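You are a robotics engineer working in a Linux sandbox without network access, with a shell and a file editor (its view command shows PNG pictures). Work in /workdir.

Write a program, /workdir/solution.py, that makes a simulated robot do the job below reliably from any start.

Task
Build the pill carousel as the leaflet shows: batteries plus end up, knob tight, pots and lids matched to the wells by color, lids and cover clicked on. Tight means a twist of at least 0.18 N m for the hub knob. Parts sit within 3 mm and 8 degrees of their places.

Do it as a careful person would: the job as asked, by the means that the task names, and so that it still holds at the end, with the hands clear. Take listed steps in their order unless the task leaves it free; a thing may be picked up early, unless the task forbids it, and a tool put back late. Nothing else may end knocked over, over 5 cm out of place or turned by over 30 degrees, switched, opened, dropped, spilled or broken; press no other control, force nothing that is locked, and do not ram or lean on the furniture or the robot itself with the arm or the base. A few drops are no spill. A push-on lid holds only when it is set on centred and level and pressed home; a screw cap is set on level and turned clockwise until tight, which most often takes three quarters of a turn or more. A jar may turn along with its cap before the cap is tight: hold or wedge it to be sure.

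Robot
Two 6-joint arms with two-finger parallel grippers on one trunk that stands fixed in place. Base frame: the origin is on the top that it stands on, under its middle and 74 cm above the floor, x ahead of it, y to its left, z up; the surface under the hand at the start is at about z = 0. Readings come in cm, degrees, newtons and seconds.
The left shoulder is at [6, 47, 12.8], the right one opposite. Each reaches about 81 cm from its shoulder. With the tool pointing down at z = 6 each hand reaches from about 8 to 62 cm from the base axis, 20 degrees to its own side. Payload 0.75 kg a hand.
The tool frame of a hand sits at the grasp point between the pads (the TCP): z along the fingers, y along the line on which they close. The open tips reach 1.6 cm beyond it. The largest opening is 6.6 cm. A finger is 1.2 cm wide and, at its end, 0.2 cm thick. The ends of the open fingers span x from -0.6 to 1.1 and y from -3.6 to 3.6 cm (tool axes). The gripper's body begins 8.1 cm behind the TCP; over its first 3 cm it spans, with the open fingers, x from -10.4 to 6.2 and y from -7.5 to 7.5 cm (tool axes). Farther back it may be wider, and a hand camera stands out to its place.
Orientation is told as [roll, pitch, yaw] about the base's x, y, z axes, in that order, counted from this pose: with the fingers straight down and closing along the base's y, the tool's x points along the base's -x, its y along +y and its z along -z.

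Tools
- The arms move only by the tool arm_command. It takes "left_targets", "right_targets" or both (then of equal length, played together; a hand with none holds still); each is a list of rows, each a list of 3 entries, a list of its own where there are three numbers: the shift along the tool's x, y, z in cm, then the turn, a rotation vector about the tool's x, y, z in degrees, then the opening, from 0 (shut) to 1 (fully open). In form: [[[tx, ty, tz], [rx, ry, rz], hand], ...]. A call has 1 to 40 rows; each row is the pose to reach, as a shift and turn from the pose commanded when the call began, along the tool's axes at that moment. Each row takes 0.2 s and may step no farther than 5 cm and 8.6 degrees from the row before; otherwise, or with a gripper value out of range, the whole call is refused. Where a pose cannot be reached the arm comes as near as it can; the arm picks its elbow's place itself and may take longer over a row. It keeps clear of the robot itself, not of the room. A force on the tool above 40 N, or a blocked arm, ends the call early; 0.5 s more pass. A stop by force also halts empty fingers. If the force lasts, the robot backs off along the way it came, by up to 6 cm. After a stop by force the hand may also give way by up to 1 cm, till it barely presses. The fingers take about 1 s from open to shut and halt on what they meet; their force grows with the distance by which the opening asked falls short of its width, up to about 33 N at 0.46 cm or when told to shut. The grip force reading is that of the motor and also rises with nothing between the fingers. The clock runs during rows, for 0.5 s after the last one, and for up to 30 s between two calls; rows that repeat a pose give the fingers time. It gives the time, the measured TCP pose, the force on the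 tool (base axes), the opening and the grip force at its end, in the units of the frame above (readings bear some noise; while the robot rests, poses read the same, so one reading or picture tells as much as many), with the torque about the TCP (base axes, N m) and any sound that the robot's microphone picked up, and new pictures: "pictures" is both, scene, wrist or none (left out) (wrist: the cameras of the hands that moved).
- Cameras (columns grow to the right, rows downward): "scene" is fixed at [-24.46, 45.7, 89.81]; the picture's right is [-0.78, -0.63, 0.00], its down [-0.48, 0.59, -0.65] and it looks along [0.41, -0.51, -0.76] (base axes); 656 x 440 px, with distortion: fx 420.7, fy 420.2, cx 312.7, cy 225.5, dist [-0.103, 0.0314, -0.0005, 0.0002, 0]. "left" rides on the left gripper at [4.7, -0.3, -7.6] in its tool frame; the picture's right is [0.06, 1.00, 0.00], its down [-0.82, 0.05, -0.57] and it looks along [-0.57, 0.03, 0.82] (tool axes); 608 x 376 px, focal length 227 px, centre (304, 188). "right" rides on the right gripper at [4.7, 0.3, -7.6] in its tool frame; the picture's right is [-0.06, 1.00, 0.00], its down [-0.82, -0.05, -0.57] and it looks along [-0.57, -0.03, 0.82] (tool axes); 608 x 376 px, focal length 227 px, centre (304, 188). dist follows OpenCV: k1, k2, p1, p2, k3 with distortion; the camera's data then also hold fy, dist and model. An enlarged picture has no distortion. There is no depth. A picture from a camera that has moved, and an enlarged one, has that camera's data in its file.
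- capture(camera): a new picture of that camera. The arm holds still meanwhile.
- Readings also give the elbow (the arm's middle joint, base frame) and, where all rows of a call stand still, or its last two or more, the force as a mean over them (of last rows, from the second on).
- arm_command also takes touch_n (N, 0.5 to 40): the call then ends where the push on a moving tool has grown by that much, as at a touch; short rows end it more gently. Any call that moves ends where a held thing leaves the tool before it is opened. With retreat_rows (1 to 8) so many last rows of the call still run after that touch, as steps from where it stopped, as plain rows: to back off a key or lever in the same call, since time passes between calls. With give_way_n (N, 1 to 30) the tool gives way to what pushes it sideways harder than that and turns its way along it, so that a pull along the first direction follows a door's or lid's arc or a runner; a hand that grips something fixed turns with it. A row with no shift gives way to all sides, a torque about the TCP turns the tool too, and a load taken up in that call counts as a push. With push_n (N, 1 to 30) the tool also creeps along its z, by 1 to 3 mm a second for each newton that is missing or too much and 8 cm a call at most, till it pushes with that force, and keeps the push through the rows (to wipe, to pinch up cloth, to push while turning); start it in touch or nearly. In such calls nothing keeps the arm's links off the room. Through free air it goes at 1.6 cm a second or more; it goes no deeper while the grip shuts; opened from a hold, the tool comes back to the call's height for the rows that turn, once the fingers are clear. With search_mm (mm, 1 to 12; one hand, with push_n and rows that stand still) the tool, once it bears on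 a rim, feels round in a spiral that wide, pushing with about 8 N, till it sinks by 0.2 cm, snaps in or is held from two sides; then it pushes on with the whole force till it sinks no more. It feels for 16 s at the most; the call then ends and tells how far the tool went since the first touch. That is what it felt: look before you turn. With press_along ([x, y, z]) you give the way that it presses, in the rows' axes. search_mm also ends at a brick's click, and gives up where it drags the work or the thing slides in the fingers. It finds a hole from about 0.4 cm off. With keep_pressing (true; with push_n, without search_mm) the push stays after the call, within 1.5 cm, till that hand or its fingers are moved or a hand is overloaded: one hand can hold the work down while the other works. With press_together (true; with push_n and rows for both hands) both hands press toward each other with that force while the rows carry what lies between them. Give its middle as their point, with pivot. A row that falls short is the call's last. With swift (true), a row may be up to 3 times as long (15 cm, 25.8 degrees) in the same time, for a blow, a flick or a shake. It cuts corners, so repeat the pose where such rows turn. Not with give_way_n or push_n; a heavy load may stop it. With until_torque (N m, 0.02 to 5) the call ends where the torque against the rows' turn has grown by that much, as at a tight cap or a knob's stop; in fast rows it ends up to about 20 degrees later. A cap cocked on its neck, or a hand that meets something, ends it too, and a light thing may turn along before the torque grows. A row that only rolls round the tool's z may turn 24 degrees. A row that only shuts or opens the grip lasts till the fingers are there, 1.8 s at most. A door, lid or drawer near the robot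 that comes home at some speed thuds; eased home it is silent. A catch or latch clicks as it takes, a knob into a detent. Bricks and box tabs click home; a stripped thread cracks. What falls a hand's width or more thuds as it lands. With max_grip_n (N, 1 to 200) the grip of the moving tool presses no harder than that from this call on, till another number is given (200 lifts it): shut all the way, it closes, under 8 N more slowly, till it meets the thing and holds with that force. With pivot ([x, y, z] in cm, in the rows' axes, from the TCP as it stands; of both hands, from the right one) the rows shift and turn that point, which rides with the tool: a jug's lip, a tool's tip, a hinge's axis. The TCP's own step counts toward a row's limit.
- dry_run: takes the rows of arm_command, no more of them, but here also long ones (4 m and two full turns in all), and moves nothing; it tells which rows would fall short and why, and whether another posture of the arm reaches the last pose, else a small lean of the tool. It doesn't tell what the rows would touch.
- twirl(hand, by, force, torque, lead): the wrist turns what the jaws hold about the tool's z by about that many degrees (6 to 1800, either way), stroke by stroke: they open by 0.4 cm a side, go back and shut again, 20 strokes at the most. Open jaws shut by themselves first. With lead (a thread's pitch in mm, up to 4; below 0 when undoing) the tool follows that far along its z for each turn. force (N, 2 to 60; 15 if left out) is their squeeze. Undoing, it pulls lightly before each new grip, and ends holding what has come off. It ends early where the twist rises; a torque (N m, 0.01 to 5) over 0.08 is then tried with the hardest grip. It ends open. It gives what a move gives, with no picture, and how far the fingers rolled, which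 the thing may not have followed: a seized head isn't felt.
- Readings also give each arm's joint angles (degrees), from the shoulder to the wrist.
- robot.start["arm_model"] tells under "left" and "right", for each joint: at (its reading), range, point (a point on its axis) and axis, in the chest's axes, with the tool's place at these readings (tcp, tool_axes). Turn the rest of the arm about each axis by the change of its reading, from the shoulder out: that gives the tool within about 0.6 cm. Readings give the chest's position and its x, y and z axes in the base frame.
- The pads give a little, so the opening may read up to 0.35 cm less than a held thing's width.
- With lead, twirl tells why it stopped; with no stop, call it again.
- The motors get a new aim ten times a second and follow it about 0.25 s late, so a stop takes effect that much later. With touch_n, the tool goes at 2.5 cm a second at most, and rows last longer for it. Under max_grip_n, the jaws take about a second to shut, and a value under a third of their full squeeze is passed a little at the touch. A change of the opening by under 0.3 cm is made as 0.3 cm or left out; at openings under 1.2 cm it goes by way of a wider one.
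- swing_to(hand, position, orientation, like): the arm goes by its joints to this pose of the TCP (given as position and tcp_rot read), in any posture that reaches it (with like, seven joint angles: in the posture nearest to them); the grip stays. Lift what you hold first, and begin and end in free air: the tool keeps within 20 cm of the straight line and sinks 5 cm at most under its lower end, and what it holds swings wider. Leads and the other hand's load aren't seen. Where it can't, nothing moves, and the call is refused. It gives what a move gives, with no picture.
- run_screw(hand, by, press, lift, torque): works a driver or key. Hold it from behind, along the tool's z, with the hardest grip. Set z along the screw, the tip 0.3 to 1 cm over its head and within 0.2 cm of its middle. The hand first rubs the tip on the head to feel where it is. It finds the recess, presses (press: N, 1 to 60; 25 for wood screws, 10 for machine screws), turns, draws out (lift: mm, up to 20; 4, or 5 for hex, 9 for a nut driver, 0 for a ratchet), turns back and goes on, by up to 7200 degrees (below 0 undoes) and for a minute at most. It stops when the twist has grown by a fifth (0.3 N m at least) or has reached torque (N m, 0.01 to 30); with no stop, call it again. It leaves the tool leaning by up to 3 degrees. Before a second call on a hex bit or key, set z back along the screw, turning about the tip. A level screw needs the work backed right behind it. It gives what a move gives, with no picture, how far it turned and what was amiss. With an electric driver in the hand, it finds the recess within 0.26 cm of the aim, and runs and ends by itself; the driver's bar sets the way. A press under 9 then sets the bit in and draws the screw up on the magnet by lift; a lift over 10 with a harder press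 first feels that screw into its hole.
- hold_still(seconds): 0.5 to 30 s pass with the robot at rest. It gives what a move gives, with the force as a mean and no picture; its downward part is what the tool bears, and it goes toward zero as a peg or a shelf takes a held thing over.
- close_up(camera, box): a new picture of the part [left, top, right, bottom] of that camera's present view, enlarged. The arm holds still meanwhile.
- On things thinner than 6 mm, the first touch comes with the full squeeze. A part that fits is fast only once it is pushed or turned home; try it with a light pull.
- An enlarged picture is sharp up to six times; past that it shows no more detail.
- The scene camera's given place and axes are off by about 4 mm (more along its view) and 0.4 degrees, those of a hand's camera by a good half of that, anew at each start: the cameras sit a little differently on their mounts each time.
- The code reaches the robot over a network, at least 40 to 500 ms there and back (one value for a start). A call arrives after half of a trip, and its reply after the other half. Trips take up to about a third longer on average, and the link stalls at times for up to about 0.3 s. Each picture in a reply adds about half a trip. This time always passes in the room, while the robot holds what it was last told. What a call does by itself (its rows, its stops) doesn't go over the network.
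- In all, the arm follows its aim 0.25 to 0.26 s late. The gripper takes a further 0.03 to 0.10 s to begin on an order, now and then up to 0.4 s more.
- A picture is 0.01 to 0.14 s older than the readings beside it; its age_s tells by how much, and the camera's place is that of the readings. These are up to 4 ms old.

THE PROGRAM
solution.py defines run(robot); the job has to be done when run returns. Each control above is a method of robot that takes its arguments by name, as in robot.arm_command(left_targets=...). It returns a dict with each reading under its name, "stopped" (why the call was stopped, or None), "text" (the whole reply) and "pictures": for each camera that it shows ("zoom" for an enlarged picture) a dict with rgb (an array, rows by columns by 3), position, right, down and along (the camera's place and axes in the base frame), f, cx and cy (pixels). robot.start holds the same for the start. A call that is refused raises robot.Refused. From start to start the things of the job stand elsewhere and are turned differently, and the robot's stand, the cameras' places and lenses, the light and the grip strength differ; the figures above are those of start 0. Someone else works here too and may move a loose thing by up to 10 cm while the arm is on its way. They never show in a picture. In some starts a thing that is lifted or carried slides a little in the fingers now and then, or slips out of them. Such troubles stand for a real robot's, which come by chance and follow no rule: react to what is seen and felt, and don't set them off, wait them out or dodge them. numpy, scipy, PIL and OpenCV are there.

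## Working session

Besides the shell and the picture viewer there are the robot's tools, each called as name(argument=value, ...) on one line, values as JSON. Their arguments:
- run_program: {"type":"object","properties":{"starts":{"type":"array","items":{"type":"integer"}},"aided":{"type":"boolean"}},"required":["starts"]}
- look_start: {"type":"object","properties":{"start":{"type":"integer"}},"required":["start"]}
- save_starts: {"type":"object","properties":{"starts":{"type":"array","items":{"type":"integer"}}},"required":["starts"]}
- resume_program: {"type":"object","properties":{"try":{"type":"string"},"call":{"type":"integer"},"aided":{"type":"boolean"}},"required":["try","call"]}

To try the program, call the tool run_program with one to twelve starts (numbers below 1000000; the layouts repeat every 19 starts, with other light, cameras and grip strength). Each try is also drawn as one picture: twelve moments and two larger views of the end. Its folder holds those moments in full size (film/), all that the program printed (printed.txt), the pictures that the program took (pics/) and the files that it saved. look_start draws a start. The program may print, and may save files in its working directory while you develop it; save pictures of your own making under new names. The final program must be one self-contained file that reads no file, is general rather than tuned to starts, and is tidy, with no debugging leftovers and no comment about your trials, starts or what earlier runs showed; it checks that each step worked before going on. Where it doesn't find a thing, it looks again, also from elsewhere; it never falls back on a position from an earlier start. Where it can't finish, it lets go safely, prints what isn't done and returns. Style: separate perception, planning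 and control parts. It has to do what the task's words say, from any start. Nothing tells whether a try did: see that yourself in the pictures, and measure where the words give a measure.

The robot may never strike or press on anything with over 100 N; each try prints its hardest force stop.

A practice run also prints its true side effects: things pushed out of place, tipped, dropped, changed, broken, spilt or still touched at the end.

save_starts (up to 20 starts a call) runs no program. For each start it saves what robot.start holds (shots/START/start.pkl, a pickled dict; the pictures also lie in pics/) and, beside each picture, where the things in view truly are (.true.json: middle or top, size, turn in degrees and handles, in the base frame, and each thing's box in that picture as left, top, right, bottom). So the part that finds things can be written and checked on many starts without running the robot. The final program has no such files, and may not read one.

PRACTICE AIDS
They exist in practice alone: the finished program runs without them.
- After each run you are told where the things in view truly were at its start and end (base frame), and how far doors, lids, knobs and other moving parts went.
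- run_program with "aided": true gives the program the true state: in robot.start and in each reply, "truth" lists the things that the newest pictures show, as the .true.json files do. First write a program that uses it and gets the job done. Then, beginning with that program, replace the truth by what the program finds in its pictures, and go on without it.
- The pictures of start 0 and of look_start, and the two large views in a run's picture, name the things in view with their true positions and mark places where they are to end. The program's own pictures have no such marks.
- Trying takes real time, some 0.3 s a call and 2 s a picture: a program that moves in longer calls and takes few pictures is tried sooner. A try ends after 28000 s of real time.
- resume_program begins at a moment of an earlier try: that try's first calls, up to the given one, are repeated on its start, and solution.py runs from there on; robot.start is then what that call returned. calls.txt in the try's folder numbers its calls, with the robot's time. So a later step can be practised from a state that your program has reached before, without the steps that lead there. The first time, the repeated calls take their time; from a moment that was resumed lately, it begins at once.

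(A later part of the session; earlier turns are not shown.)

View /workdir/view/a.png

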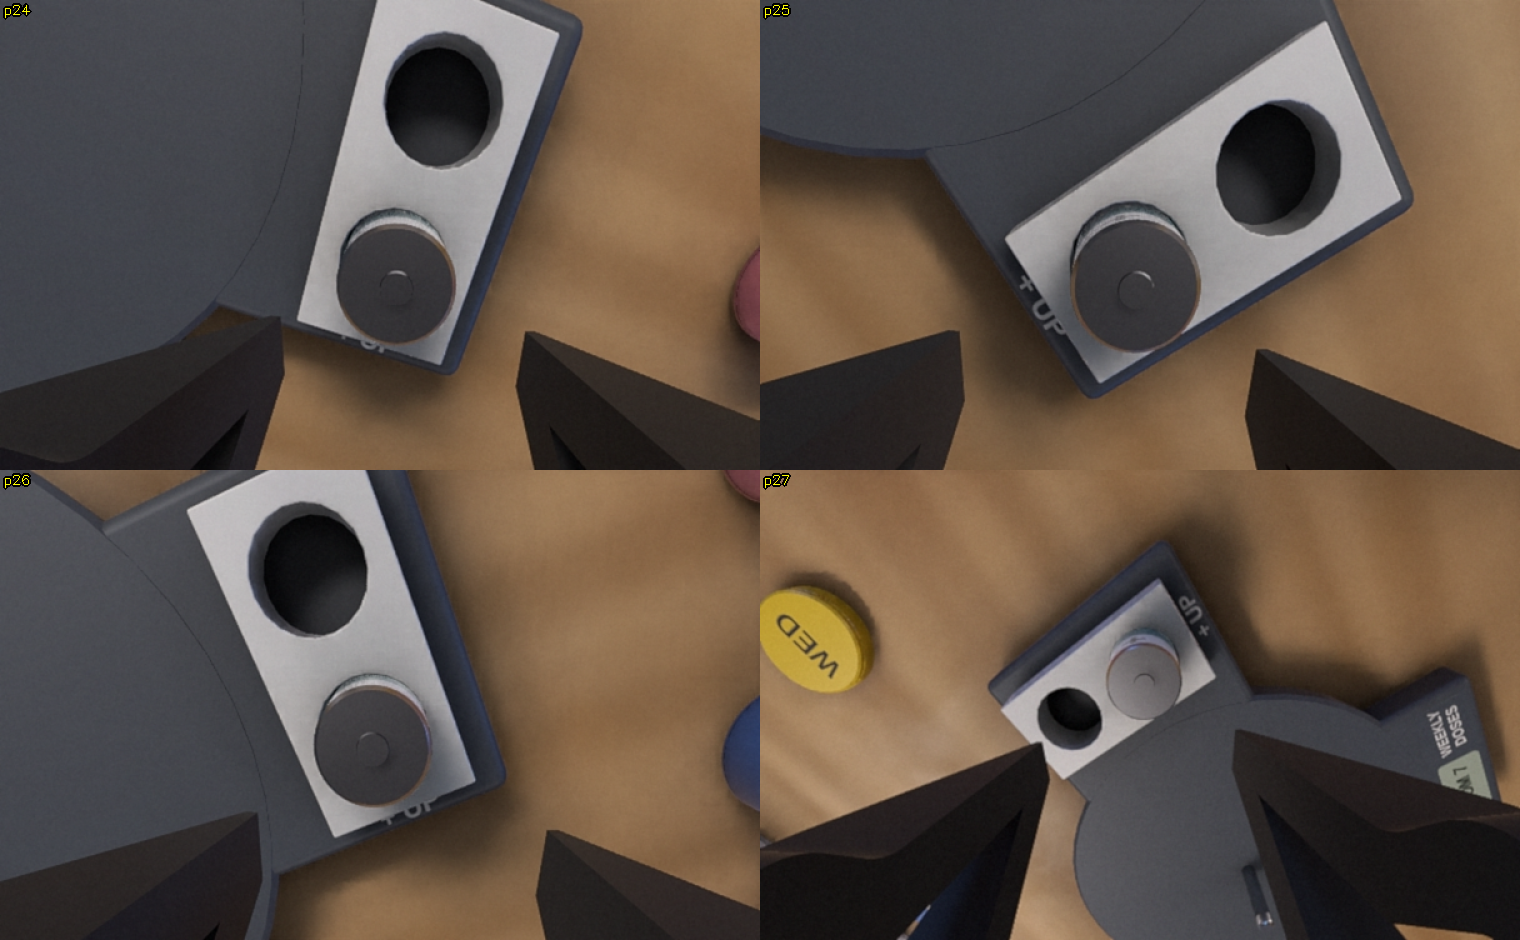

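```bash
cd /workdir; ls; wc -l src/*.py; cat src/h_control.py
```

```text
bak
exp
pics
runs
shots
solution.py
src
start0
tools
view
   206 src/a_geometry.py
   119 src/b_robot.py
   128 src/c_parts.py
   279 src/d_fit.py
   102 src/e_belief.py
   258 src/f_sight.py
   291 src/g_plan.py
   205 src/h_control.py
   537 src/i_job.py
  2125 total


# ======================================================================================
# Control: moving an arm with soft, sticky joints to where it is truly wanted.
# ======================================================================================

STIFFNESS = np.radians([43, 265, 227, 10, 37, 10])
SHOULDER_JOINT, WRIST_JOINTS = 1, [3, 4]


class Mishap(Exception):
    """Something went otherwise than planned; the step can be tried again."""


class Link:
    """The line to the robot; it keeps the latest readings and the sounds heard."""

    def __init__(self, robot):
        self.robot, self.readings, self.sounds = robot, robot.start, ''

    def call(self, name, **arguments):
        try:
            reply = getattr(self.robot, name)(**arguments)
        except self.robot.Refused as refusal:
            raise Mishap(f'refused: {refusal}') from refusal
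        if 'left_position' in reply:
            self.readings = reply
        self.sounds += ''.join(re.findall(r'heard:.*', reply['text']))
        return reply

    def heard_click(self):
        return bool(re.search('snap|click', self.sounds))


class Arm:
    """`aim` is the commanded pose, `read` the one that the motors tell and `tool` the true one.

    A joint rests anywhere in a band about its aim plus its sag. To turn it, the aim leads by the band's half
    width; to keep it still, the aim goes to the band's middle.
    """

    def __init__(self, link, belief, hand):
        self.link, self.belief, self.hand = link, belief, hand
        self.aim, self.aim_known, self.opening, self.bias = self.read, False, WIDEST, np.zeros(6)

    def reading(self, name):
        return self.link.readings[f'{self.hand}_{name}']

    @property
    def read(self):
        return pose(Rotation.from_euler('xyz', self.reading('tcp_rot'), degrees=True).as_matrix() @ TOOL_DOWN,
                    self.reading('position'))

    @property
    def joints(self):
        return joints_for(self.hand, self.read)

    @property
    def tool(self):
        return self.belief.true_tool(self.hand, self.read)

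    @property
    def gap(self):
        return self.reading('finger_gap')

    def still(self, joints):
        """The aim at which the joints rest at these angles."""
        return joints - 0.46 * gravity_load(self.hand, joints) - self.bias

    def band(self, joints):
        return 0.22 + 0.245 * np.abs(gravity_load(self.hand, joints))

    def take_charge(self):
        """In free air, tell the arm outright to be where it is, so that its aim is known."""
        aim = tool_at(self.hand, self.still(self.joints))
        self.link.call('swing_to', hand=self.hand, position=aim[:3, 3].tolist(), like=self.reading('joint angles'),
                       orientation=Rotation.from_matrix(aim[:3, :3] @ TOOL_DOWN).as_euler('xyz', degrees=True).tolist())
        self.aim, self.aim_known = aim, True

    def targets(self, rows):
        return {f'{self.hand}_targets': [[shift.tolist(), vector.tolist(), min(self.opening / WIDEST, 1.0)] for shift, vector in rows]}

    def reaches(self, tool):
        """Whether the robot would let the hand go straight to this pose."""
        move = inverse(self.aim) @ tool_at(self.hand, self.still(self.belief.read_joints(self.hand, tool)))
        return 'fall short' not in self.link.call('dry_run', **self.targets([(move[:3, 3], turn_vector(move[:3, :3]))]))['text']

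    def send(self, rows, end, **options):
        """One call with these shifts and turns, which leave the aim at the pose `end`."""
        reply = self.link.call('arm_command', **self.targets(rows), **options)
        if reply['stopped'] or 'out of reach' in reply['text']:
            self.aim, self.aim_known = self.read, False
            raise Mishap(reply['stopped'] or f'the {self.hand} arm fell short')
        self.aim = end

    def play(self, aims, **options):
        """Send aims that are given as joint angles."""
        poses = []
        for joints in aims:
            poses += steps_between(poses[-1] if poses else self.aim, tool_at(self.hand, joints), 4.8, 8.4)
        while poses:
            rows = [(move[:3, 3], turn_vector(move[:3, :3])) for move in inverse(self.aim) @ np.array(poses[:40])]
            rows = list(itertools.takewhile(lambda row: np.linalg.norm(row[1]) < 165, rows))
            self.send(rows, poses[len(rows) - 1], **options)
            poses = poses[len(rows):]

    def lead(self, path, **options):
        """Bring the joints through these angles and keep them at the last ones."""
        path = np.array([self.joints, *path])
        ahead, behind = (np.clip(np.arange(1, len(path)) + k, 0, len(path) - 1) for k in (1, -3))
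        ways = np.clip((path[ahead] - path[behind]) / 0.15, -1, 1)
        aims = [self.still(joints) + way * self.band(joints) for joints, way in zip(path[1:], ways)]
        self.play([*aims, aims[-1], aims[-1], self.still(path[-1])], **options)
        return self.joints - path[-1]

    def follow(self, tools, **options):
        return self.lead([self.belief.read_joints(self.hand, tool) for tool in tools], **options)

    def slide(self, *goals, pace=0.6):
        """Go straight from pose to pose."""
        self.follow([tool for a, b in zip([self.tool, *goals], goals) for tool in steps_between(a, b, pace)])
        note('   slide off', self.tool[:3, 3] - goals[-1][:3, 3], 'F', self.reading('contact_force'))  #dev

    def travel(self, path, pace):
        """Follow a path through free air at up to `pace` cm a row, starting and ending gently."""
        lengths = [max(np.linalg.norm(b[:3, 3] - a[:3, 3]), pace * angle_apart(a, b) / 7.5, 1e-6) for a, b in zip(path, path[1:])]
        marks, tools, gone = np.r_[0, np.cumsum(lengths)], [], 0.0
        while gone < marks[-1]:
            gone = min(marks[-1], gone + min(pace, 0.8 + 0.5 * gone, 0.5 + 0.35 * (marks[-1] - gone)))
            k = min(np.searchsorted(marks, gone, side='right'), len(path) - 1)
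            tools.append(between(path[k - 1], path[k], (gone - marks[k - 1]) / lengths[k - 1]))
        miss = self.follow(tools)
        note('   travel', self.hand, 'miss', miss, 'bias', self.bias)  #dev
        if self.aim_known:
            self.bias += 0.2 * np.clip(miss, -0.5, 0.5) * [0, 1, 1, 0, 1, 0]
        else:
            self.take_charge()

    def point_at(self, joints, point):
        """Where a point of the tool truly is when the motors tell these angles."""
        return carry(tool_at(self.hand, joints + self.belief.joint_error(self.hand, joints)), point)

    def dipped(self, joints, point, z):
        """The angles after the shoulder alone has brought a point of the tool to this height."""
        joints = joints.copy()
        for _ in range(2):
            now = self.point_at(joints, point)
            joints[SHOULDER_JOINT] += math.degrees((now[2] - z) / np.linalg.norm((now - shoulder(self.hand))[:2]))
        return joints

    def dip(self, point, z):
        """Raise or lower a point of the tool by the shoulder alone, which hardly lets it stray sideways."""
        start, goal = self.joints, self.dipped(self.joints, point, z)
        lead = np.sign(goal - start) * self.band(goal)
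        aims = np.tile(joints_for(self.hand, self.aim), (7, 1))
        moving = [self.still(start + share * (goal - start)) + lead for share in (0, 0.35, 0.7, 1, 1, 1)]
        aims[:, SHOULDER_JOINT] = np.array([*moving, self.still(goal)])[:, SHOULDER_JOINT]
        self.play(aims)
        note('   dip', 'moved', self.joints - goal)  #dev

    def line_up(self, point, target, tolerance, tries=6):
        """Turn the wrist until a dip would bring a point of the tool to the target; tells how far off it stays."""
        for attempt in range(tries + 1):
            joints = self.joints
            there = self.dipped(joints, point, target[2])
            miss = (self.point_at(there, point) - target)[:2]
            note('   line up', attempt, miss)  #dev
            if np.linalg.norm(miss) < tolerance * (1 + 0.12 * attempt) or attempt == tries:
                return float(np.linalg.norm(miss))
            reach = np.array([self.point_at(self.dipped(there + step, point, target[2]), point) - self.point_at(there, point)
                              for step in np.eye(6)[WRIST_JOINTS]])[:, :2].T
            change = np.zeros(6)
            change[WRIST_JOINTS] = -np.linalg.solve(reach, miss)
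            change[WRIST_JOINTS] *= np.abs(change[WRIST_JOINTS]) * np.linalg.norm(reach, axis=0) > 0.5 * tolerance
            self.shake(joints + change, np.sign(change))

    def shake(self, joints, ways):
        """Rock the chosen joints about these angles, ever less, so that they stick in the band's middle."""
        middle = np.where(ways, self.still(joints), joints_for(self.hand, self.aim))
        self.play([middle + ways * swing for swing in (0.9, -0.9, 0.8, -0.7, 0.6, -0.5, 0.4, -0.3, 0)])

    def press(self, point, force):
        """Bear straight down on what a point of the tool rests on."""
        joints = self.joints
        sink = np.array([self.point_at(joints - step / 2, point)[2] - self.point_at(joints + step / 2, point)[2] for step in np.eye(6)])
        bend = force * np.degrees(sink) / 100 / STIFFNESS
        start, goal = joints_for(self.hand, self.aim), self.still(joints) + bend + np.clip(bend / 0.3, -1, 1) * self.band(joints)
        self.play([start + share * (goal - start) for share in (0.35, 0.7, 1, 1)])
        note('   press', force, 'z', self.point_at(self.joints, point), 'F', self.reading('contact_force'), self.link.sounds)  #dev

    def lower_until_touch(self):
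        with contextlib.suppress(Mishap):
            self.follow(steps_between(self.tool, shifted(self.tool, (TIP - self.tool[2, 3]) * UP), 0.5), touch_n=12)

    def relax(self):
        self.play([self.still(self.joints)] * 2)

    def set_fingers(self, opening, **options):
        self.opening = opening
        self.send([np.zeros((2, 3))], self.aim, **options)

    def roll(self, angle, pace, **options):
        """Turn the hand about its own axis, clockwise as seen from behind it."""
        vectors = np.outer(np.linspace(0, angle, math.ceil(abs(angle) / pace) + 1)[1:], UP)
        self.send([(np.zeros(3), vector) for vector in vectors], self.aim @ pose(turn(vectors[-1])), **options)
```

```bash
cd /workdir; cat src/i_job.py
```

```text
# ======================================================================================
# The job: getting about and finding things.
# ======================================================================================

VIEWPOINTS = ((48, -60, 0), (44, -10, 10), (32, -10, 10), (26, 10, 0), (14, 40, -10), (14, 0, 0), (14, -80, 0), (21, -80, 0),
              (32, -30, 0))
WIDE = [104, 0, 504, 247]


class Trouble(Exception):
    """A step that can't be done."""


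def ball(kind, frame, margin):
    return carry(frame, [0, 0, kind.height / 2]), math.hypot(kind.radius, kind.height / 2) + margin


class Scout:
    """Moves the hands about and keeps the world up to date."""

    def __init__(self, robot):
        self.link, self.world = Link(robot), World()
        self.eyes, self.planner = Eyes(self.link, self.world), Planner(self.world)
        self.arms = {hand: Arm(self.link, self.world.belief, hand) for hand in SIDES}
        self.parked, self.given_up = set(), set()

    def go(self, hand, goal):
        """Bring a hand to a pose, with the other one out of its way."""
        for other in set(SIDES) - self.parked - {hand}:
            self.park(other)
        self.parked.discard(hand)
        self.drive(hand, goal)

    def drive(self, hand, goal):
        arm, world, goal = self.arms[hand], self.world, within_reach(hand, goal)
        if world.is_holding(hand):
            load = carry(world.held_pose(), outline(world.hold.part.kind))
            arm.travel(self.planner.route(hand, arm.tool, goal, arm.gap, load), 3.2)
        else:
            arm.travel(self.planner.route(hand, arm.tool, goal, max(arm.gap, arm.opening)), 4.2)

    def park(self, hand):
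        self.drive(hand, around(hand, 27, -12, 20))
        self.parked.add(hand)

    def view_from(self, hand, tool):
        """A picture from this pose, or from as near it as the hand gets."""
        with contextlib.suppress(Mishap):
            self.go(hand, tool)
        if self.arms[hand].opening < WIDEST and not self.world.is_holding(hand):
            self.arms[hand].set_fingers(WIDEST)
        return self.eyes.take(hand, WIDE)

    def look(self, hand, *balls):
        """An enlarged picture of these (middle, radius) pairs."""
        points = [middle + radius * way for middle, radius in balls for way in np.r_[np.eye(3), -np.eye(3)]]
        return self.eyes.aim_at(hand, np.array(points), self.arms[hand].tool)

    def survey(self):
        world, eyes = self.world, self.eyes
        far_side = np.array(list(itertools.product((42, 70), (-35, 45), (0, 26))), float)
        scenes, views = [], {}
        for hand, arm in self.arms.items():
            self.drive(hand, pose(arm.tool[:3, :3], [*arm.tool[:2, 3], max(arm.tool[2, 3], 24)]))
        for hand in SIDES:
            scenes.append(eyes.aim_at('scene', far_side))
            views[hand] = [self.view_from(hand, around(hand, radius, angle, 25, lean)) for radius, angle, lean in VIEWPOINTS]
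        left, right = views['left'], views['right']
        eyes.find(LEAFLET, scenes)
        for part, order in ((world.base, [view for pair in zip(left, right) for view in pair]), (world.wheel, left[::-1] + right)):
            eyes.find(part.kind, order)
            self.require(part)
            eyes.calibrate(part, left + right + scenes)
        eyes.find(LEAFLET, left[:4] + right[:4])
        for kind in (POT, LID):
            eyes.find(kind, right[::-1] + left)
        for kind in (COVER, KNOB, BATTERY, BUSHING):
            eyes.find(kind, left[::-1] + right)
        note('LOST', [str(part) for part in world.lost()])  #dev

    def search(self, part, patience=None):
        """Look for a lost part from nearby, beginning where it was last or where its like are; tells whether it was found."""
        world = self.world
        known = [other for other in world.parts if other.attitude is not None and other.kind is not LEAFLET]
        hints = [other for other in known if other is part] or [other for other in known if other.kind is part.kind] or known
        middle = np.mean([world.pose_of(other)[:2, 3] for other in hints], axis=0) if hints else np.array([30.0, 0.0])
        note('SEARCH', part, middle)  #dev
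        for hand, tool in itertools.islice(self.planner.viewpoints(middle), patience):
            view = self.view_from(hand, tool)
            for attitude in part.kind.attitudes:
                self.eyes.find(part.kind, [view], attitude)
                if part.state != 'lost':
                    return True
        return False

    def require(self, part):
        """Find a lost part; if it doesn't show nearby, it may have been taken for one of its like."""
        if part.state == 'lost' and not self.search(part, 6):
            for other in self.world.parts:
                if other.kind is part.kind and other.state == 'loose':
                    other.state = 'lost'
            if not self.search(part):
                raise Trouble(f'the {part} is nowhere to be seen')

    def find_lost(self, needed):
        """Look everywhere for the lost parts that are needed now, and briefly for those that might be in the way."""
        for part in self.world.lost():
            if part in needed:
                self.require(part)
            elif part.state == 'lost' and part not in self.given_up | {self.world.leaflet} and not self.search(part, 9):
                self.given_up.add(part)


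# ======================================================================================
# The job: taking parts and putting them in their places.
# ======================================================================================

POT_ORDER = ('green', 'yellow', 'orange', 'red', 'pink', 'purple', 'blue')
LARGE = (COVER, WHEEL)
CLICK_FORCES = (17, 22, 27, 31)
THREAD_PITCH, TWIST_WANTED, TWIST_ENOUGH = 0.125, 0.44, 0.36


class Builder(Scout):
    """`move` is the move under way; `setbacks` counts the mishaps with its part, `mishaps` those since it was gripped."""

    def __init__(self, robot):
        super().__init__(robot)
        self.move, self.setbacks, self.mishaps = None, 0, 0

    @property
    def arm(self):
        return self.arms[self.move.hand]

    @property
    def load(self):
        return self.world.hold.part

    @property
    def load_pose(self):
        return self.arm.tool @ self.world.held_pose()

    @property
    def foot(self):
        """The middle of the held part's underside, in the tool's axes."""
        return self.world.held_pose()[:3, 3]

    def steps(self):
        """The parts and their seats in the leaflet's order."""
        world, base, wheel = self.world, self.world.base, self.world.wheel
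        for battery, hole in zip(world.batteries, CELL_HOLES):
            yield battery, Seat(base, standing(*hole, 2.4), 2.0, HOLDER_TOP - 2.4, 0.05, (base,))
        yield world.cover, Seat(base, standing(13.72, 0, 3.2), 4.3, HOLDER_TOP - 3.2, 0.07, (base, *world.batteries))
        yield world.bushing, Seat(base, standing(0, 0, DECK), 4.8, PIN_TOP - DECK, 0.07, (base, world.cover))
        yield wheel, Seat(base, standing(0, 0, 2.4), 4.6, 3.6, 0.06, (base, world.bushing))
        yield world.knob, Seat(base, standing(0, 0, 6.05), 1.0, PIN_TOP - 6.05, 0.06, (wheel,))
        for colour in POT_ORDER:
            yield world.pots[colour], Seat(wheel, standing(*WELLS[colour], WELL_FLOOR), 1.6, WELL_RIM - WELL_FLOOR, 0.08, (wheel,))
        for colour in POT_ORDER:
            yield world.lids[colour], Seat(world.pots[colour], standing(0, 0, 2.5), 1.3, 0.9, 0.06, (wheel, world.pots[colour]))

    # ---------------------------------------------------------------- taking

    def sight(self, part):
        """Make sure from above that a part and its neighbours are where they were."""
        world, eyes = self.world, self.eyes
        view = eyes.take(self.move.hand, WIDE)
        world.belief.loosen(part, [0.6, 0.6, 4])
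        gone = [] if eyes.observe(view, part, 1.5) else [part]
        gone += eyes.missing(eyes.correct(view), [other for other in world.parts if other.state == 'loose' and other is not part])
        for other in gone:
            other.state = 'lost'
        if gone:
            raise Mishap(f'the {gone[0]} is not where it was')

    def pick(self, part):
        kind, world, arm, take = part.kind, self.world, self.arm, self.move.take
        planned = world.pose_of(part)
        arm.opening = min(kind.width + 2 * take.play, WIDEST)
        self.go(arm.hand, shifted(take.tool, (kind.bite + (9 if kind is WHEEL else 4.5)) * UP))
        self.sight(part)
        frame = world.pose_of(part)
        if kind.period or is_lying(frame):
            grip = frame @ inverse(planned) @ take.tool
        else:
            grip = shifted(take.tool, frame[:3, 3] - planned[:3, 3])
        self.planner.failed.append(take.tool)
        if not arm.reaches(shifted(grip, -0.3 * UP)):
            raise Mishap(f'the {part} is out of reach that way')
        tips = np.array([0, 0, TIP])
        arm.slide(shifted(grip, (kind.bite + 2) * UP), shifted(grip, (kind.bite + 0.5) * UP), pace=1.0)
        arm.line_up(tips, carry(grip, tips) + (kind.bite + 0.5) * UP, 0.1 if kind is KNOB else take.play / 3.5, 3)
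        arm.slide(grip)
        for _ in range(3):
            if not -0.35 < arm.tool[2, 3] - grip[2, 3] < 0.17:
                arm.dip(tips, carry(grip, tips)[2] - 0.05)
        arm.set_fingers(0, max_grip_n=200)
        note('   gripped', part, 'gap', arm.gap, arm.reading('finger_force'), 'off', arm.tool[:3, 3] - grip[:3, 3])  #dev
        if not self.fits_fingers(kind):
            part.state = 'lost'
            raise Mishap(f'the fingers missed the {part}')
        held = inverse(arm.tool) @ frame
        held[1, 3] -= carry(held, [0, 0, kind.height - kind.bite / 2])[1]
        world.take_hold(arm.hand, part, held)
        self.planner.failed.clear()
        self.mishaps = 0

    def fits_fingers(self, kind):
        return self.arm.opening == 0 and -0.55 < self.arm.gap - kind.width < 0.2

    def tool_for(self, goal, height=0.0):
        """The tool's pose that has the held part so far above its goal, turned as planned as far as the part allows."""
        kind, back = self.load.kind, inverse(self.world.held_pose())
        spare = wrap(tool_yaw(self.move.leave.tool) - tool_yaw(goal @ back))
        if kind is WHEEL or is_lying(goal):
            spare = 0
        elif kind.period:
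            spare -= wrap(spare, kind.period)
        return shifted(spun(goal, spare), height * UP) @ back

    def check_load(self, goal, marks=(), shift=0.07):
        """Measure the held part and the marks of its goal in one picture; returns the marks that showed."""
        part, world, before = self.load, self.world, self.load_pose
        if not self.fits_fingers(part.kind):
            raise Mishap(f'the {part} has left the fingers')
        view = self.look(self.move.hand, ball(part.kind, before, 0.3), (goal[:3, 3], part.kind.radius + 2.5))
        if not self.eyes.measure_hold(view, 0.07 + 0.02 * self.setbacks):
            raise Mishap(f'the {part} does not show between the fingers')
        after = self.load_pose
        if np.linalg.norm(after[:3, 3] - before[:3, 3]) > 0.5 or angle_between(after[:3, 2], before[:3, 2]) > 4:
            raise Mishap(f'the {part} has slid in the fingers')
        if marks:
            world.belief.unsettle(marks[-1], shift)
        return [mark for mark in marks if self.eyes.observe(view, mark, 0.5 + 3 * shift)]

    # ---------------------------------------------------------------- leaving

    def let_go(self, goal, carrier=None):
        """Open the fingers on a part that rests at about this pose and lift them clear of it."""
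        arm, part, kind = self.arm, self.load, self.load.kind
        arm.relax()
        tool, frame = arm.tool, self.load_pose
        arm.set_fingers(min(kind.width + 2 * min(self.move.leave.play, 0.6), WIDEST))
        rest = spun(pose(goal[:3, :3], [*frame[:2, 3], goal[2, 3]]), yaw_of(frame) - yaw_of(goal))
        self.world.belief.place(part, rest, 0.15, carrier)
        part.state, self.world.hold = 'loose', None
        top = shifted(tool, (kind.bite + (9 if kind is WHEEL else 3.5)) * UP)
        arm.slide(shifted(tool, (kind.bite + 0.5) * UP), within_reach(arm.hand, top), pace=0.8)

    def set_down(self):
        arm, spot = self.arm, self.move.stop
        self.go(arm.hand, self.tool_for(spot, 2.0))
        if self.mishaps < 5:
            self.check_load(spot)
        arm.slide(self.tool_for(spot, 0.8), self.tool_for(spot, -0.15), pace=0.4)
        if self.load_pose[2, 3] > spot[2, 3] + 0.5 and self.mishaps < 5:
            raise Mishap(f'something lies under the {self.load}')
        self.let_go(spot)

    def preview(self, seat):
        """Look at a seat with the hand as it will stand there, before a large part hides it."""
        world, hand = self.world, self.move.hand
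        view = self.view_from(hand, shifted(self.move.leave.tool, (seat.clear + 2) * UP))
        world.belief.unsettle(seat.marks[-1], 0.25)
        if not [mark for mark in seat.marks if self.eyes.observe(view, mark, 1.2)]:
            self.find_again(seat)

    def approach(self, seat):
        """Carry the held part over its seat."""
        goal, large = self.world.seat_pose(seat), self.load.kind in LARGE
        self.go(self.move.hand, self.tool_for(goal, seat.clear + 1.6))
        if not self.check_load(goal, seat.marks, 0.05 if large else 0.25) and not large:
            self.find_again(seat)

    def find_again(self, seat):
        """Look for a seat from higher up, else count the base as lost; either way the move must be planned anew."""
        base = self.world.base
        for hand, tool in itertools.islice(self.planner.viewpoints(self.world.pose_of(base)[:2, 3]), 3):
            view = self.view_from(hand, shifted(tool, 5 * UP))
            self.world.belief.loosen(base, [2, 2, 6])
            if self.eyes.observe(view, seat.marks[0], 4.0, VAGUE, (-8, 0, 8)):
                break
        else:
            base.state = 'lost'
        raise Mishap(f'the {seat.carrier} was not where it had been')

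    def enter(self, seat):
        """Bring the held part into the mouth of its seat."""
        arm, world = self.arm, self.world
        for attempt, nudge in enumerate((0, 0.07, -0.07)):
            goal = world.seat_pose(seat)
            joints = arm.dipped(world.belief.read_joints(arm.hand, self.tool_for(goal, seat.mouth)), self.foot, goal[2, 3] + seat.mouth + 0.3)
            hover = world.belief.true_tool(arm.hand, tool_at(arm.hand, joints))
            arm.slide(*([] if attempt else [shifted(hover, (seat.clear + 0.5 - seat.mouth) * UP)]), hover)
            self.check_load(goal, seat.marks)
            mouth = world.seat_pose(seat)[:3, 3] + seat.mouth * UP + nudge * hover[:3, 0] * [1, 1, 0]
            if not 0.12 < self.load_pose[2, 3] - mouth[2] < 0.6:
                arm.dip(self.foot, mouth[2] + 0.3)
            if arm.line_up(self.foot, mouth, seat.tolerance) < 3 * seat.tolerance and self.sinks(mouth[2]):
                return
            arm.dip(self.foot, mouth[2] + 0.5)
        raise Mishap(f'the {self.load} does not go in')

    def sinks(self, level):
        """Lower the held part; tells whether it gets below this level, as far as its kind can without a push or a turn."""
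        for depth in (0.55, 0.9):
            self.arm.dip(self.foot, level - depth)
            note('   ENTRY', self.load, depth, self.load_pose[2, 3] - level, self.load_pose[:3, 3], 'F', self.arm.reading('contact_force'), 'stretch', stretch(self.arm.hand, self.arm.tool), self.link.sounds)  #dev
            if self.load.kind is KNOB or self.load_pose[2, 3] < level - 0.55 * depth:
                return True
        return False

    def touch(self, arm, spot):
        """Shut the fingers and set their tips on a spot of a level top; returns the point of the tool that touches."""
        tip, axes = lowest_tip(arm.tool), arm.tool[:3, :3]
        arm.set_fingers(0)
        arm.slide(pose(axes, spot - axes @ tip + 1.6 * UP), pose(axes, spot - axes @ tip + 0.7 * UP))
        arm.line_up(tip, spot, 0.15, 3)
        arm.dip(tip, spot[2] - 0.15)
        return tip

    def click(self, part):
        """Press ever harder on the middle of a part that has been set on, until it is heard to snap."""
        arm = self.arm
        tip = self.touch(arm, carry(self.world.pose_of(part), [0, 0, part.kind.height + 0.25]))
        for force in CLICK_FORCES:
            if not self.link.heard_click():
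                arm.press(tip, force)
        arm.relax()
        arm.slide(within_reach(arm.hand, shifted(arm.tool, 3 * UP)))
        if not self.link.heard_click():
            raise Mishap(f'the {part} does not click on')

    def tighten(self, seat):
        """Screw the knob down stroke by stroke with a light grip, then nip it up with a firm one."""
        arm, side, level = self.arm, SIDES[self.move.hand], self.load_pose[2, 3]
        arm.press(self.foot, 2)
        for _ in range(12):
            begin = arm.joints[5]
            try:
                arm.roll(side * begin + 150, 18, until_torque=0.1, max_grip_n=20)
                note('   stroke', 'z', self.load_pose[:3, 3], arm.reading('ft_torque'), arm.gap)  #dev
            except Mishap:
                if self.nip_up():
                    return
            level = max(level - THREAD_PITCH * abs(arm.joints[5] - begin) / 360, self.world.seat_pose(seat)[2, 3])
            arm.relax()
            arm.set_fingers(KNOB.width + 1.2)
            arm.roll(side * arm.joints[5] - 155, 23.5)
            arm.slide(pose(pointing(tool_yaw(arm.tool)), [*self.world.seat_pose(seat)[:2, 3], level + self.foot[2]]))
            arm.set_fingers(0, max_grip_n=20)
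            if not self.fits_fingers(KNOB):
                raise Mishap('the knob has come off its pin')
        raise Trouble('the knob does not get tight')

    def nip_up(self):
        """Turn on by degrees; tells whether the twist, with the wrist's own friction in it, has got high enough."""
        arm, peak = self.arm, 0.0
        arm.roll(1.0, 1.0, max_grip_n=200)
        for _ in range(9):
            arm.roll(1.0, 1.0)
            peak = max(peak, arm.reading('ft_torque')[2])
            note('   nip', arm.reading('ft_torque'), arm.joints[5] - joints_for(arm.hand, arm.aim)[5], arm.gap, self.link.sounds)  #dev
            if peak > TWIST_WANTED:
                break
        return peak > TWIST_ENOUGH

    def insert(self, seat):
        part, world, arm = self.load, self.world, self.arm
        self.approach(seat)
        self.link.sounds = ''
        self.enter(seat)
        goal = world.seat_pose(seat)
        if part.kind is KNOB:
            checkpoint(self, 'knob down')  #dev
            self.tighten(seat)
        elif part.kind is not LID:
            arm.slide(self.tool_for(goal, 0.15 if part.kind is COVER else -0.2), pace=0.45)
            if self.load_pose[2, 3] > goal[2, 3] + (0.9 if part.kind is COVER else 0.5):
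                raise Mishap(f'the {part} does not go home')
        note('   HOME', part, self.load_pose[:3, 3] - goal[:3, 3])  #dev
        self.let_go(goal, seat.carrier)
        self.confirm(part, seat)
        if part.kind in (COVER, LID) and not self.link.heard_click():
            self.click(part)
        part.state = 'fitted'

    def confirm(self, part, seat):
        """See that a part sits in its seat; a knob that is tight can't be anywhere else."""
        world, hand = self.world, self.move.hand
        for swing in (0, 40, -80):
            if swing:
                self.go(hand, spun(shifted(self.arm.tool, 1.5 * UP), swing))
            view = self.look(hand, ball(part.kind, world.seat_pose(seat), 3))
            world.belief.unsettle(seat.marks[-1], 0.1)
            for mark in seat.marks:
                self.eyes.observe(view, mark, 0.6)
            frame = self.eyes.measure_seated(view, part)
            note('   FITTED', part, None if frame is None else (inverse(world.seat_pose(seat)) @ frame)[:3, 3], None if frame is None else yaw_of(inverse(world.seat_pose(seat)) @ frame))  #dev
            if part.kind is KNOB or (frame is not None and is_home(part.kind, inverse(world.seat_pose(seat)) @ frame)):
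                return
        if frame is None:
            part.state = 'lost'
        else:
            world.belief.place(part, frame, 0.3)
        raise Mishap(f'the {part} does not sit in its place')

    # ---------------------------------------------------------------- the whole

    def back_off(self):
        """After a mishap, see whether the part is still held, and rise a little."""
        arm = self.arm
        if self.world.hold:
            arm.set_fingers(0, max_grip_n=200)
            if not self.fits_fingers(self.load.kind):
                self.world.belief.place(self.load, standing(*self.load_pose[:2, 3]))
                self.load.state, self.world.hold = 'lost', None
        if arm.opening == 0 and not self.world.hold:
            arm.set_fingers(max(arm.gap + 1.2, 3.0))
        arm.slide(within_reach(arm.hand, shifted(arm.tool, 3 * UP)))

    def advance(self, part, seat):
        """Make the next move that brings a part toward its seat."""
        world = self.world
        self.find_lost([part, *seat.carrier.stack])
        if part.state == 'held':
            self.move = self.planner.onward(self.move.hand, part, world.held_pose(), world.seat_pose(seat), self.mishaps > 2)
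        else:
            self.move = self.planner.move(part, world.seat_pose(seat))
        if self.move.cost == math.inf:
            raise Trouble(f'no hand gets the {part} to its place')
        note('MOVE', part, self.move.hand, 'cost', self.move.cost, 'lean', lean_of(self.move.leave.tool), 'twist', self.move.take.tool is not None and twist_of(self.move.hand, self.move.take.tool), twist_of(self.move.hand, self.move.leave.tool), 'play', self.move.take.play, self.move.leave.play, 'stop', None if self.move.stop is None else self.move.stop[:2, 3])  #dev
        if part.state != 'held':
            if part.kind in LARGE and self.move.stop is None:
                self.preview(seat)
            self.pick(part)
        if self.move.stop is None:
            self.insert(seat)
        else:
            self.set_down()

    def install(self, part, seat):
        upset, self.setbacks = False, 0
        for _ in range(14):
            try:
                if upset and self.move:
                    self.back_off()
                upset = False
                self.advance(part, seat)
            except Mishap as mishap:
                note('MISHAP', mishap, self.link.sounds)  #dev
                upset, self.setbacks, self.mishaps = True, self.setbacks + 1, self.mishaps + 1
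            if part.state == 'fitted':
                return
        raise Trouble(f'the {part} could not be fitted')

    def inspect(self):
        """Look the carousel over; returns those of its outer parts that don't show in their places."""
        world = self.world
        unseen = [world.base, world.cover, world.wheel, world.knob, *world.lids.values()]
        world.belief.loosen(world.base, [0.3, 0.3, 2])
        world.belief.loosen(world.wheel, [0.05, 0.05, 4])
        for hand, tool in itertools.islice(self.planner.viewpoints(world.pose_of(world.wheel)[:2, 3]), 3):
            view = self.view_from(hand, shifted(tool, 5 * UP))
            unseen = [part for part in unseen if not self.eyes.observe(view, part, 1.0, yaws=(-6, 0, 6) if part.kind is WHEEL else (0,))]
            note('INSPECT', [str(part) for part in unseen], world.belief.state(world.wheel))  #dev
            if not unseen:
                break
        return unseen

    def true_up(self):
        """The wheel spins freely, so the work may have turned it: draw it back with the fingertips on a lid."""
        world = self.world
        for _ in range(4):
            unseen = self.inspect()
            stray = yaw_of(inverse(world.pose_of(world.base)) @ world.pose_of(world.wheel))
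            if abs(stray) < 3:
                break
            hand, tool, lid = self.planner.handle(world.lids.values())
            arm, top = self.arms[hand], carry(world.pose_of(lid), [0, 0, LID.height])
            self.go(hand, shifted(tool, 3 * UP))
            self.touch(arm, top - 0.2 * UP)
            hub = world.pose_of(world.wheel)[:3, 3]
            arm.slide(*(shifted(tool, spin(2, -share * stray) @ (top - hub) + hub - top - 0.35 * UP) for share in (0.5, 1)), pace=0.2)
            arm.slide(shifted(arm.tool, 3 * UP))
        if abs(stray) > 6:
            raise Trouble('the wheel does not turn back to its place')
        if unseen:
            raise Trouble(f'the {unseen[0]} does not show in its place')

    def build(self):
        if self.world.lost(BASE):  #dev
            self.survey()
        for part, seat in self.steps():
            if part.state != 'fitted':
                checkpoint(self, str(part))  #dev
                self.install(part, seat)
        checkpoint(self, 'all in')  #dev
        self.true_up()

    def put_away(self):
        """Leave the held part on the free table, or else on whatever is under it."""
        self.back_off()
        if self.world.hold:
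            self.mishaps = math.inf
            self.move = self.planner.onward(self.move.hand, self.load, self.world.held_pose(), None, True)
            if self.move.cost < math.inf:
                self.set_down()
            else:
                self.arm.lower_until_touch()
                self.arm.set_fingers(WIDEST)
                self.load.state, self.world.hold = 'lost', None

    def withdraw(self):
        """Let go of whatever is held and take both hands away."""
        for _ in range(5):
            with contextlib.suppress(Mishap):
                if self.world.hold:
                    self.put_away()
                for hand in sorted(set(SIDES) - self.parked):
                    self.park(hand)
                return


def run(robot):
    job = Builder(robot)
    restore(job)  #dev
    try:
        job.build()
        print('The carousel is built.')
    except Exception as trouble:
        note(_traceback.format_exc())  #dev
        left = [str(part) for part, _ in job.steps() if part.state != 'fitted']
        print(f'Stopped: {trouble}. Not fitted: {", ".join(left) or "nothing"}.')
    job.withdraw()
```

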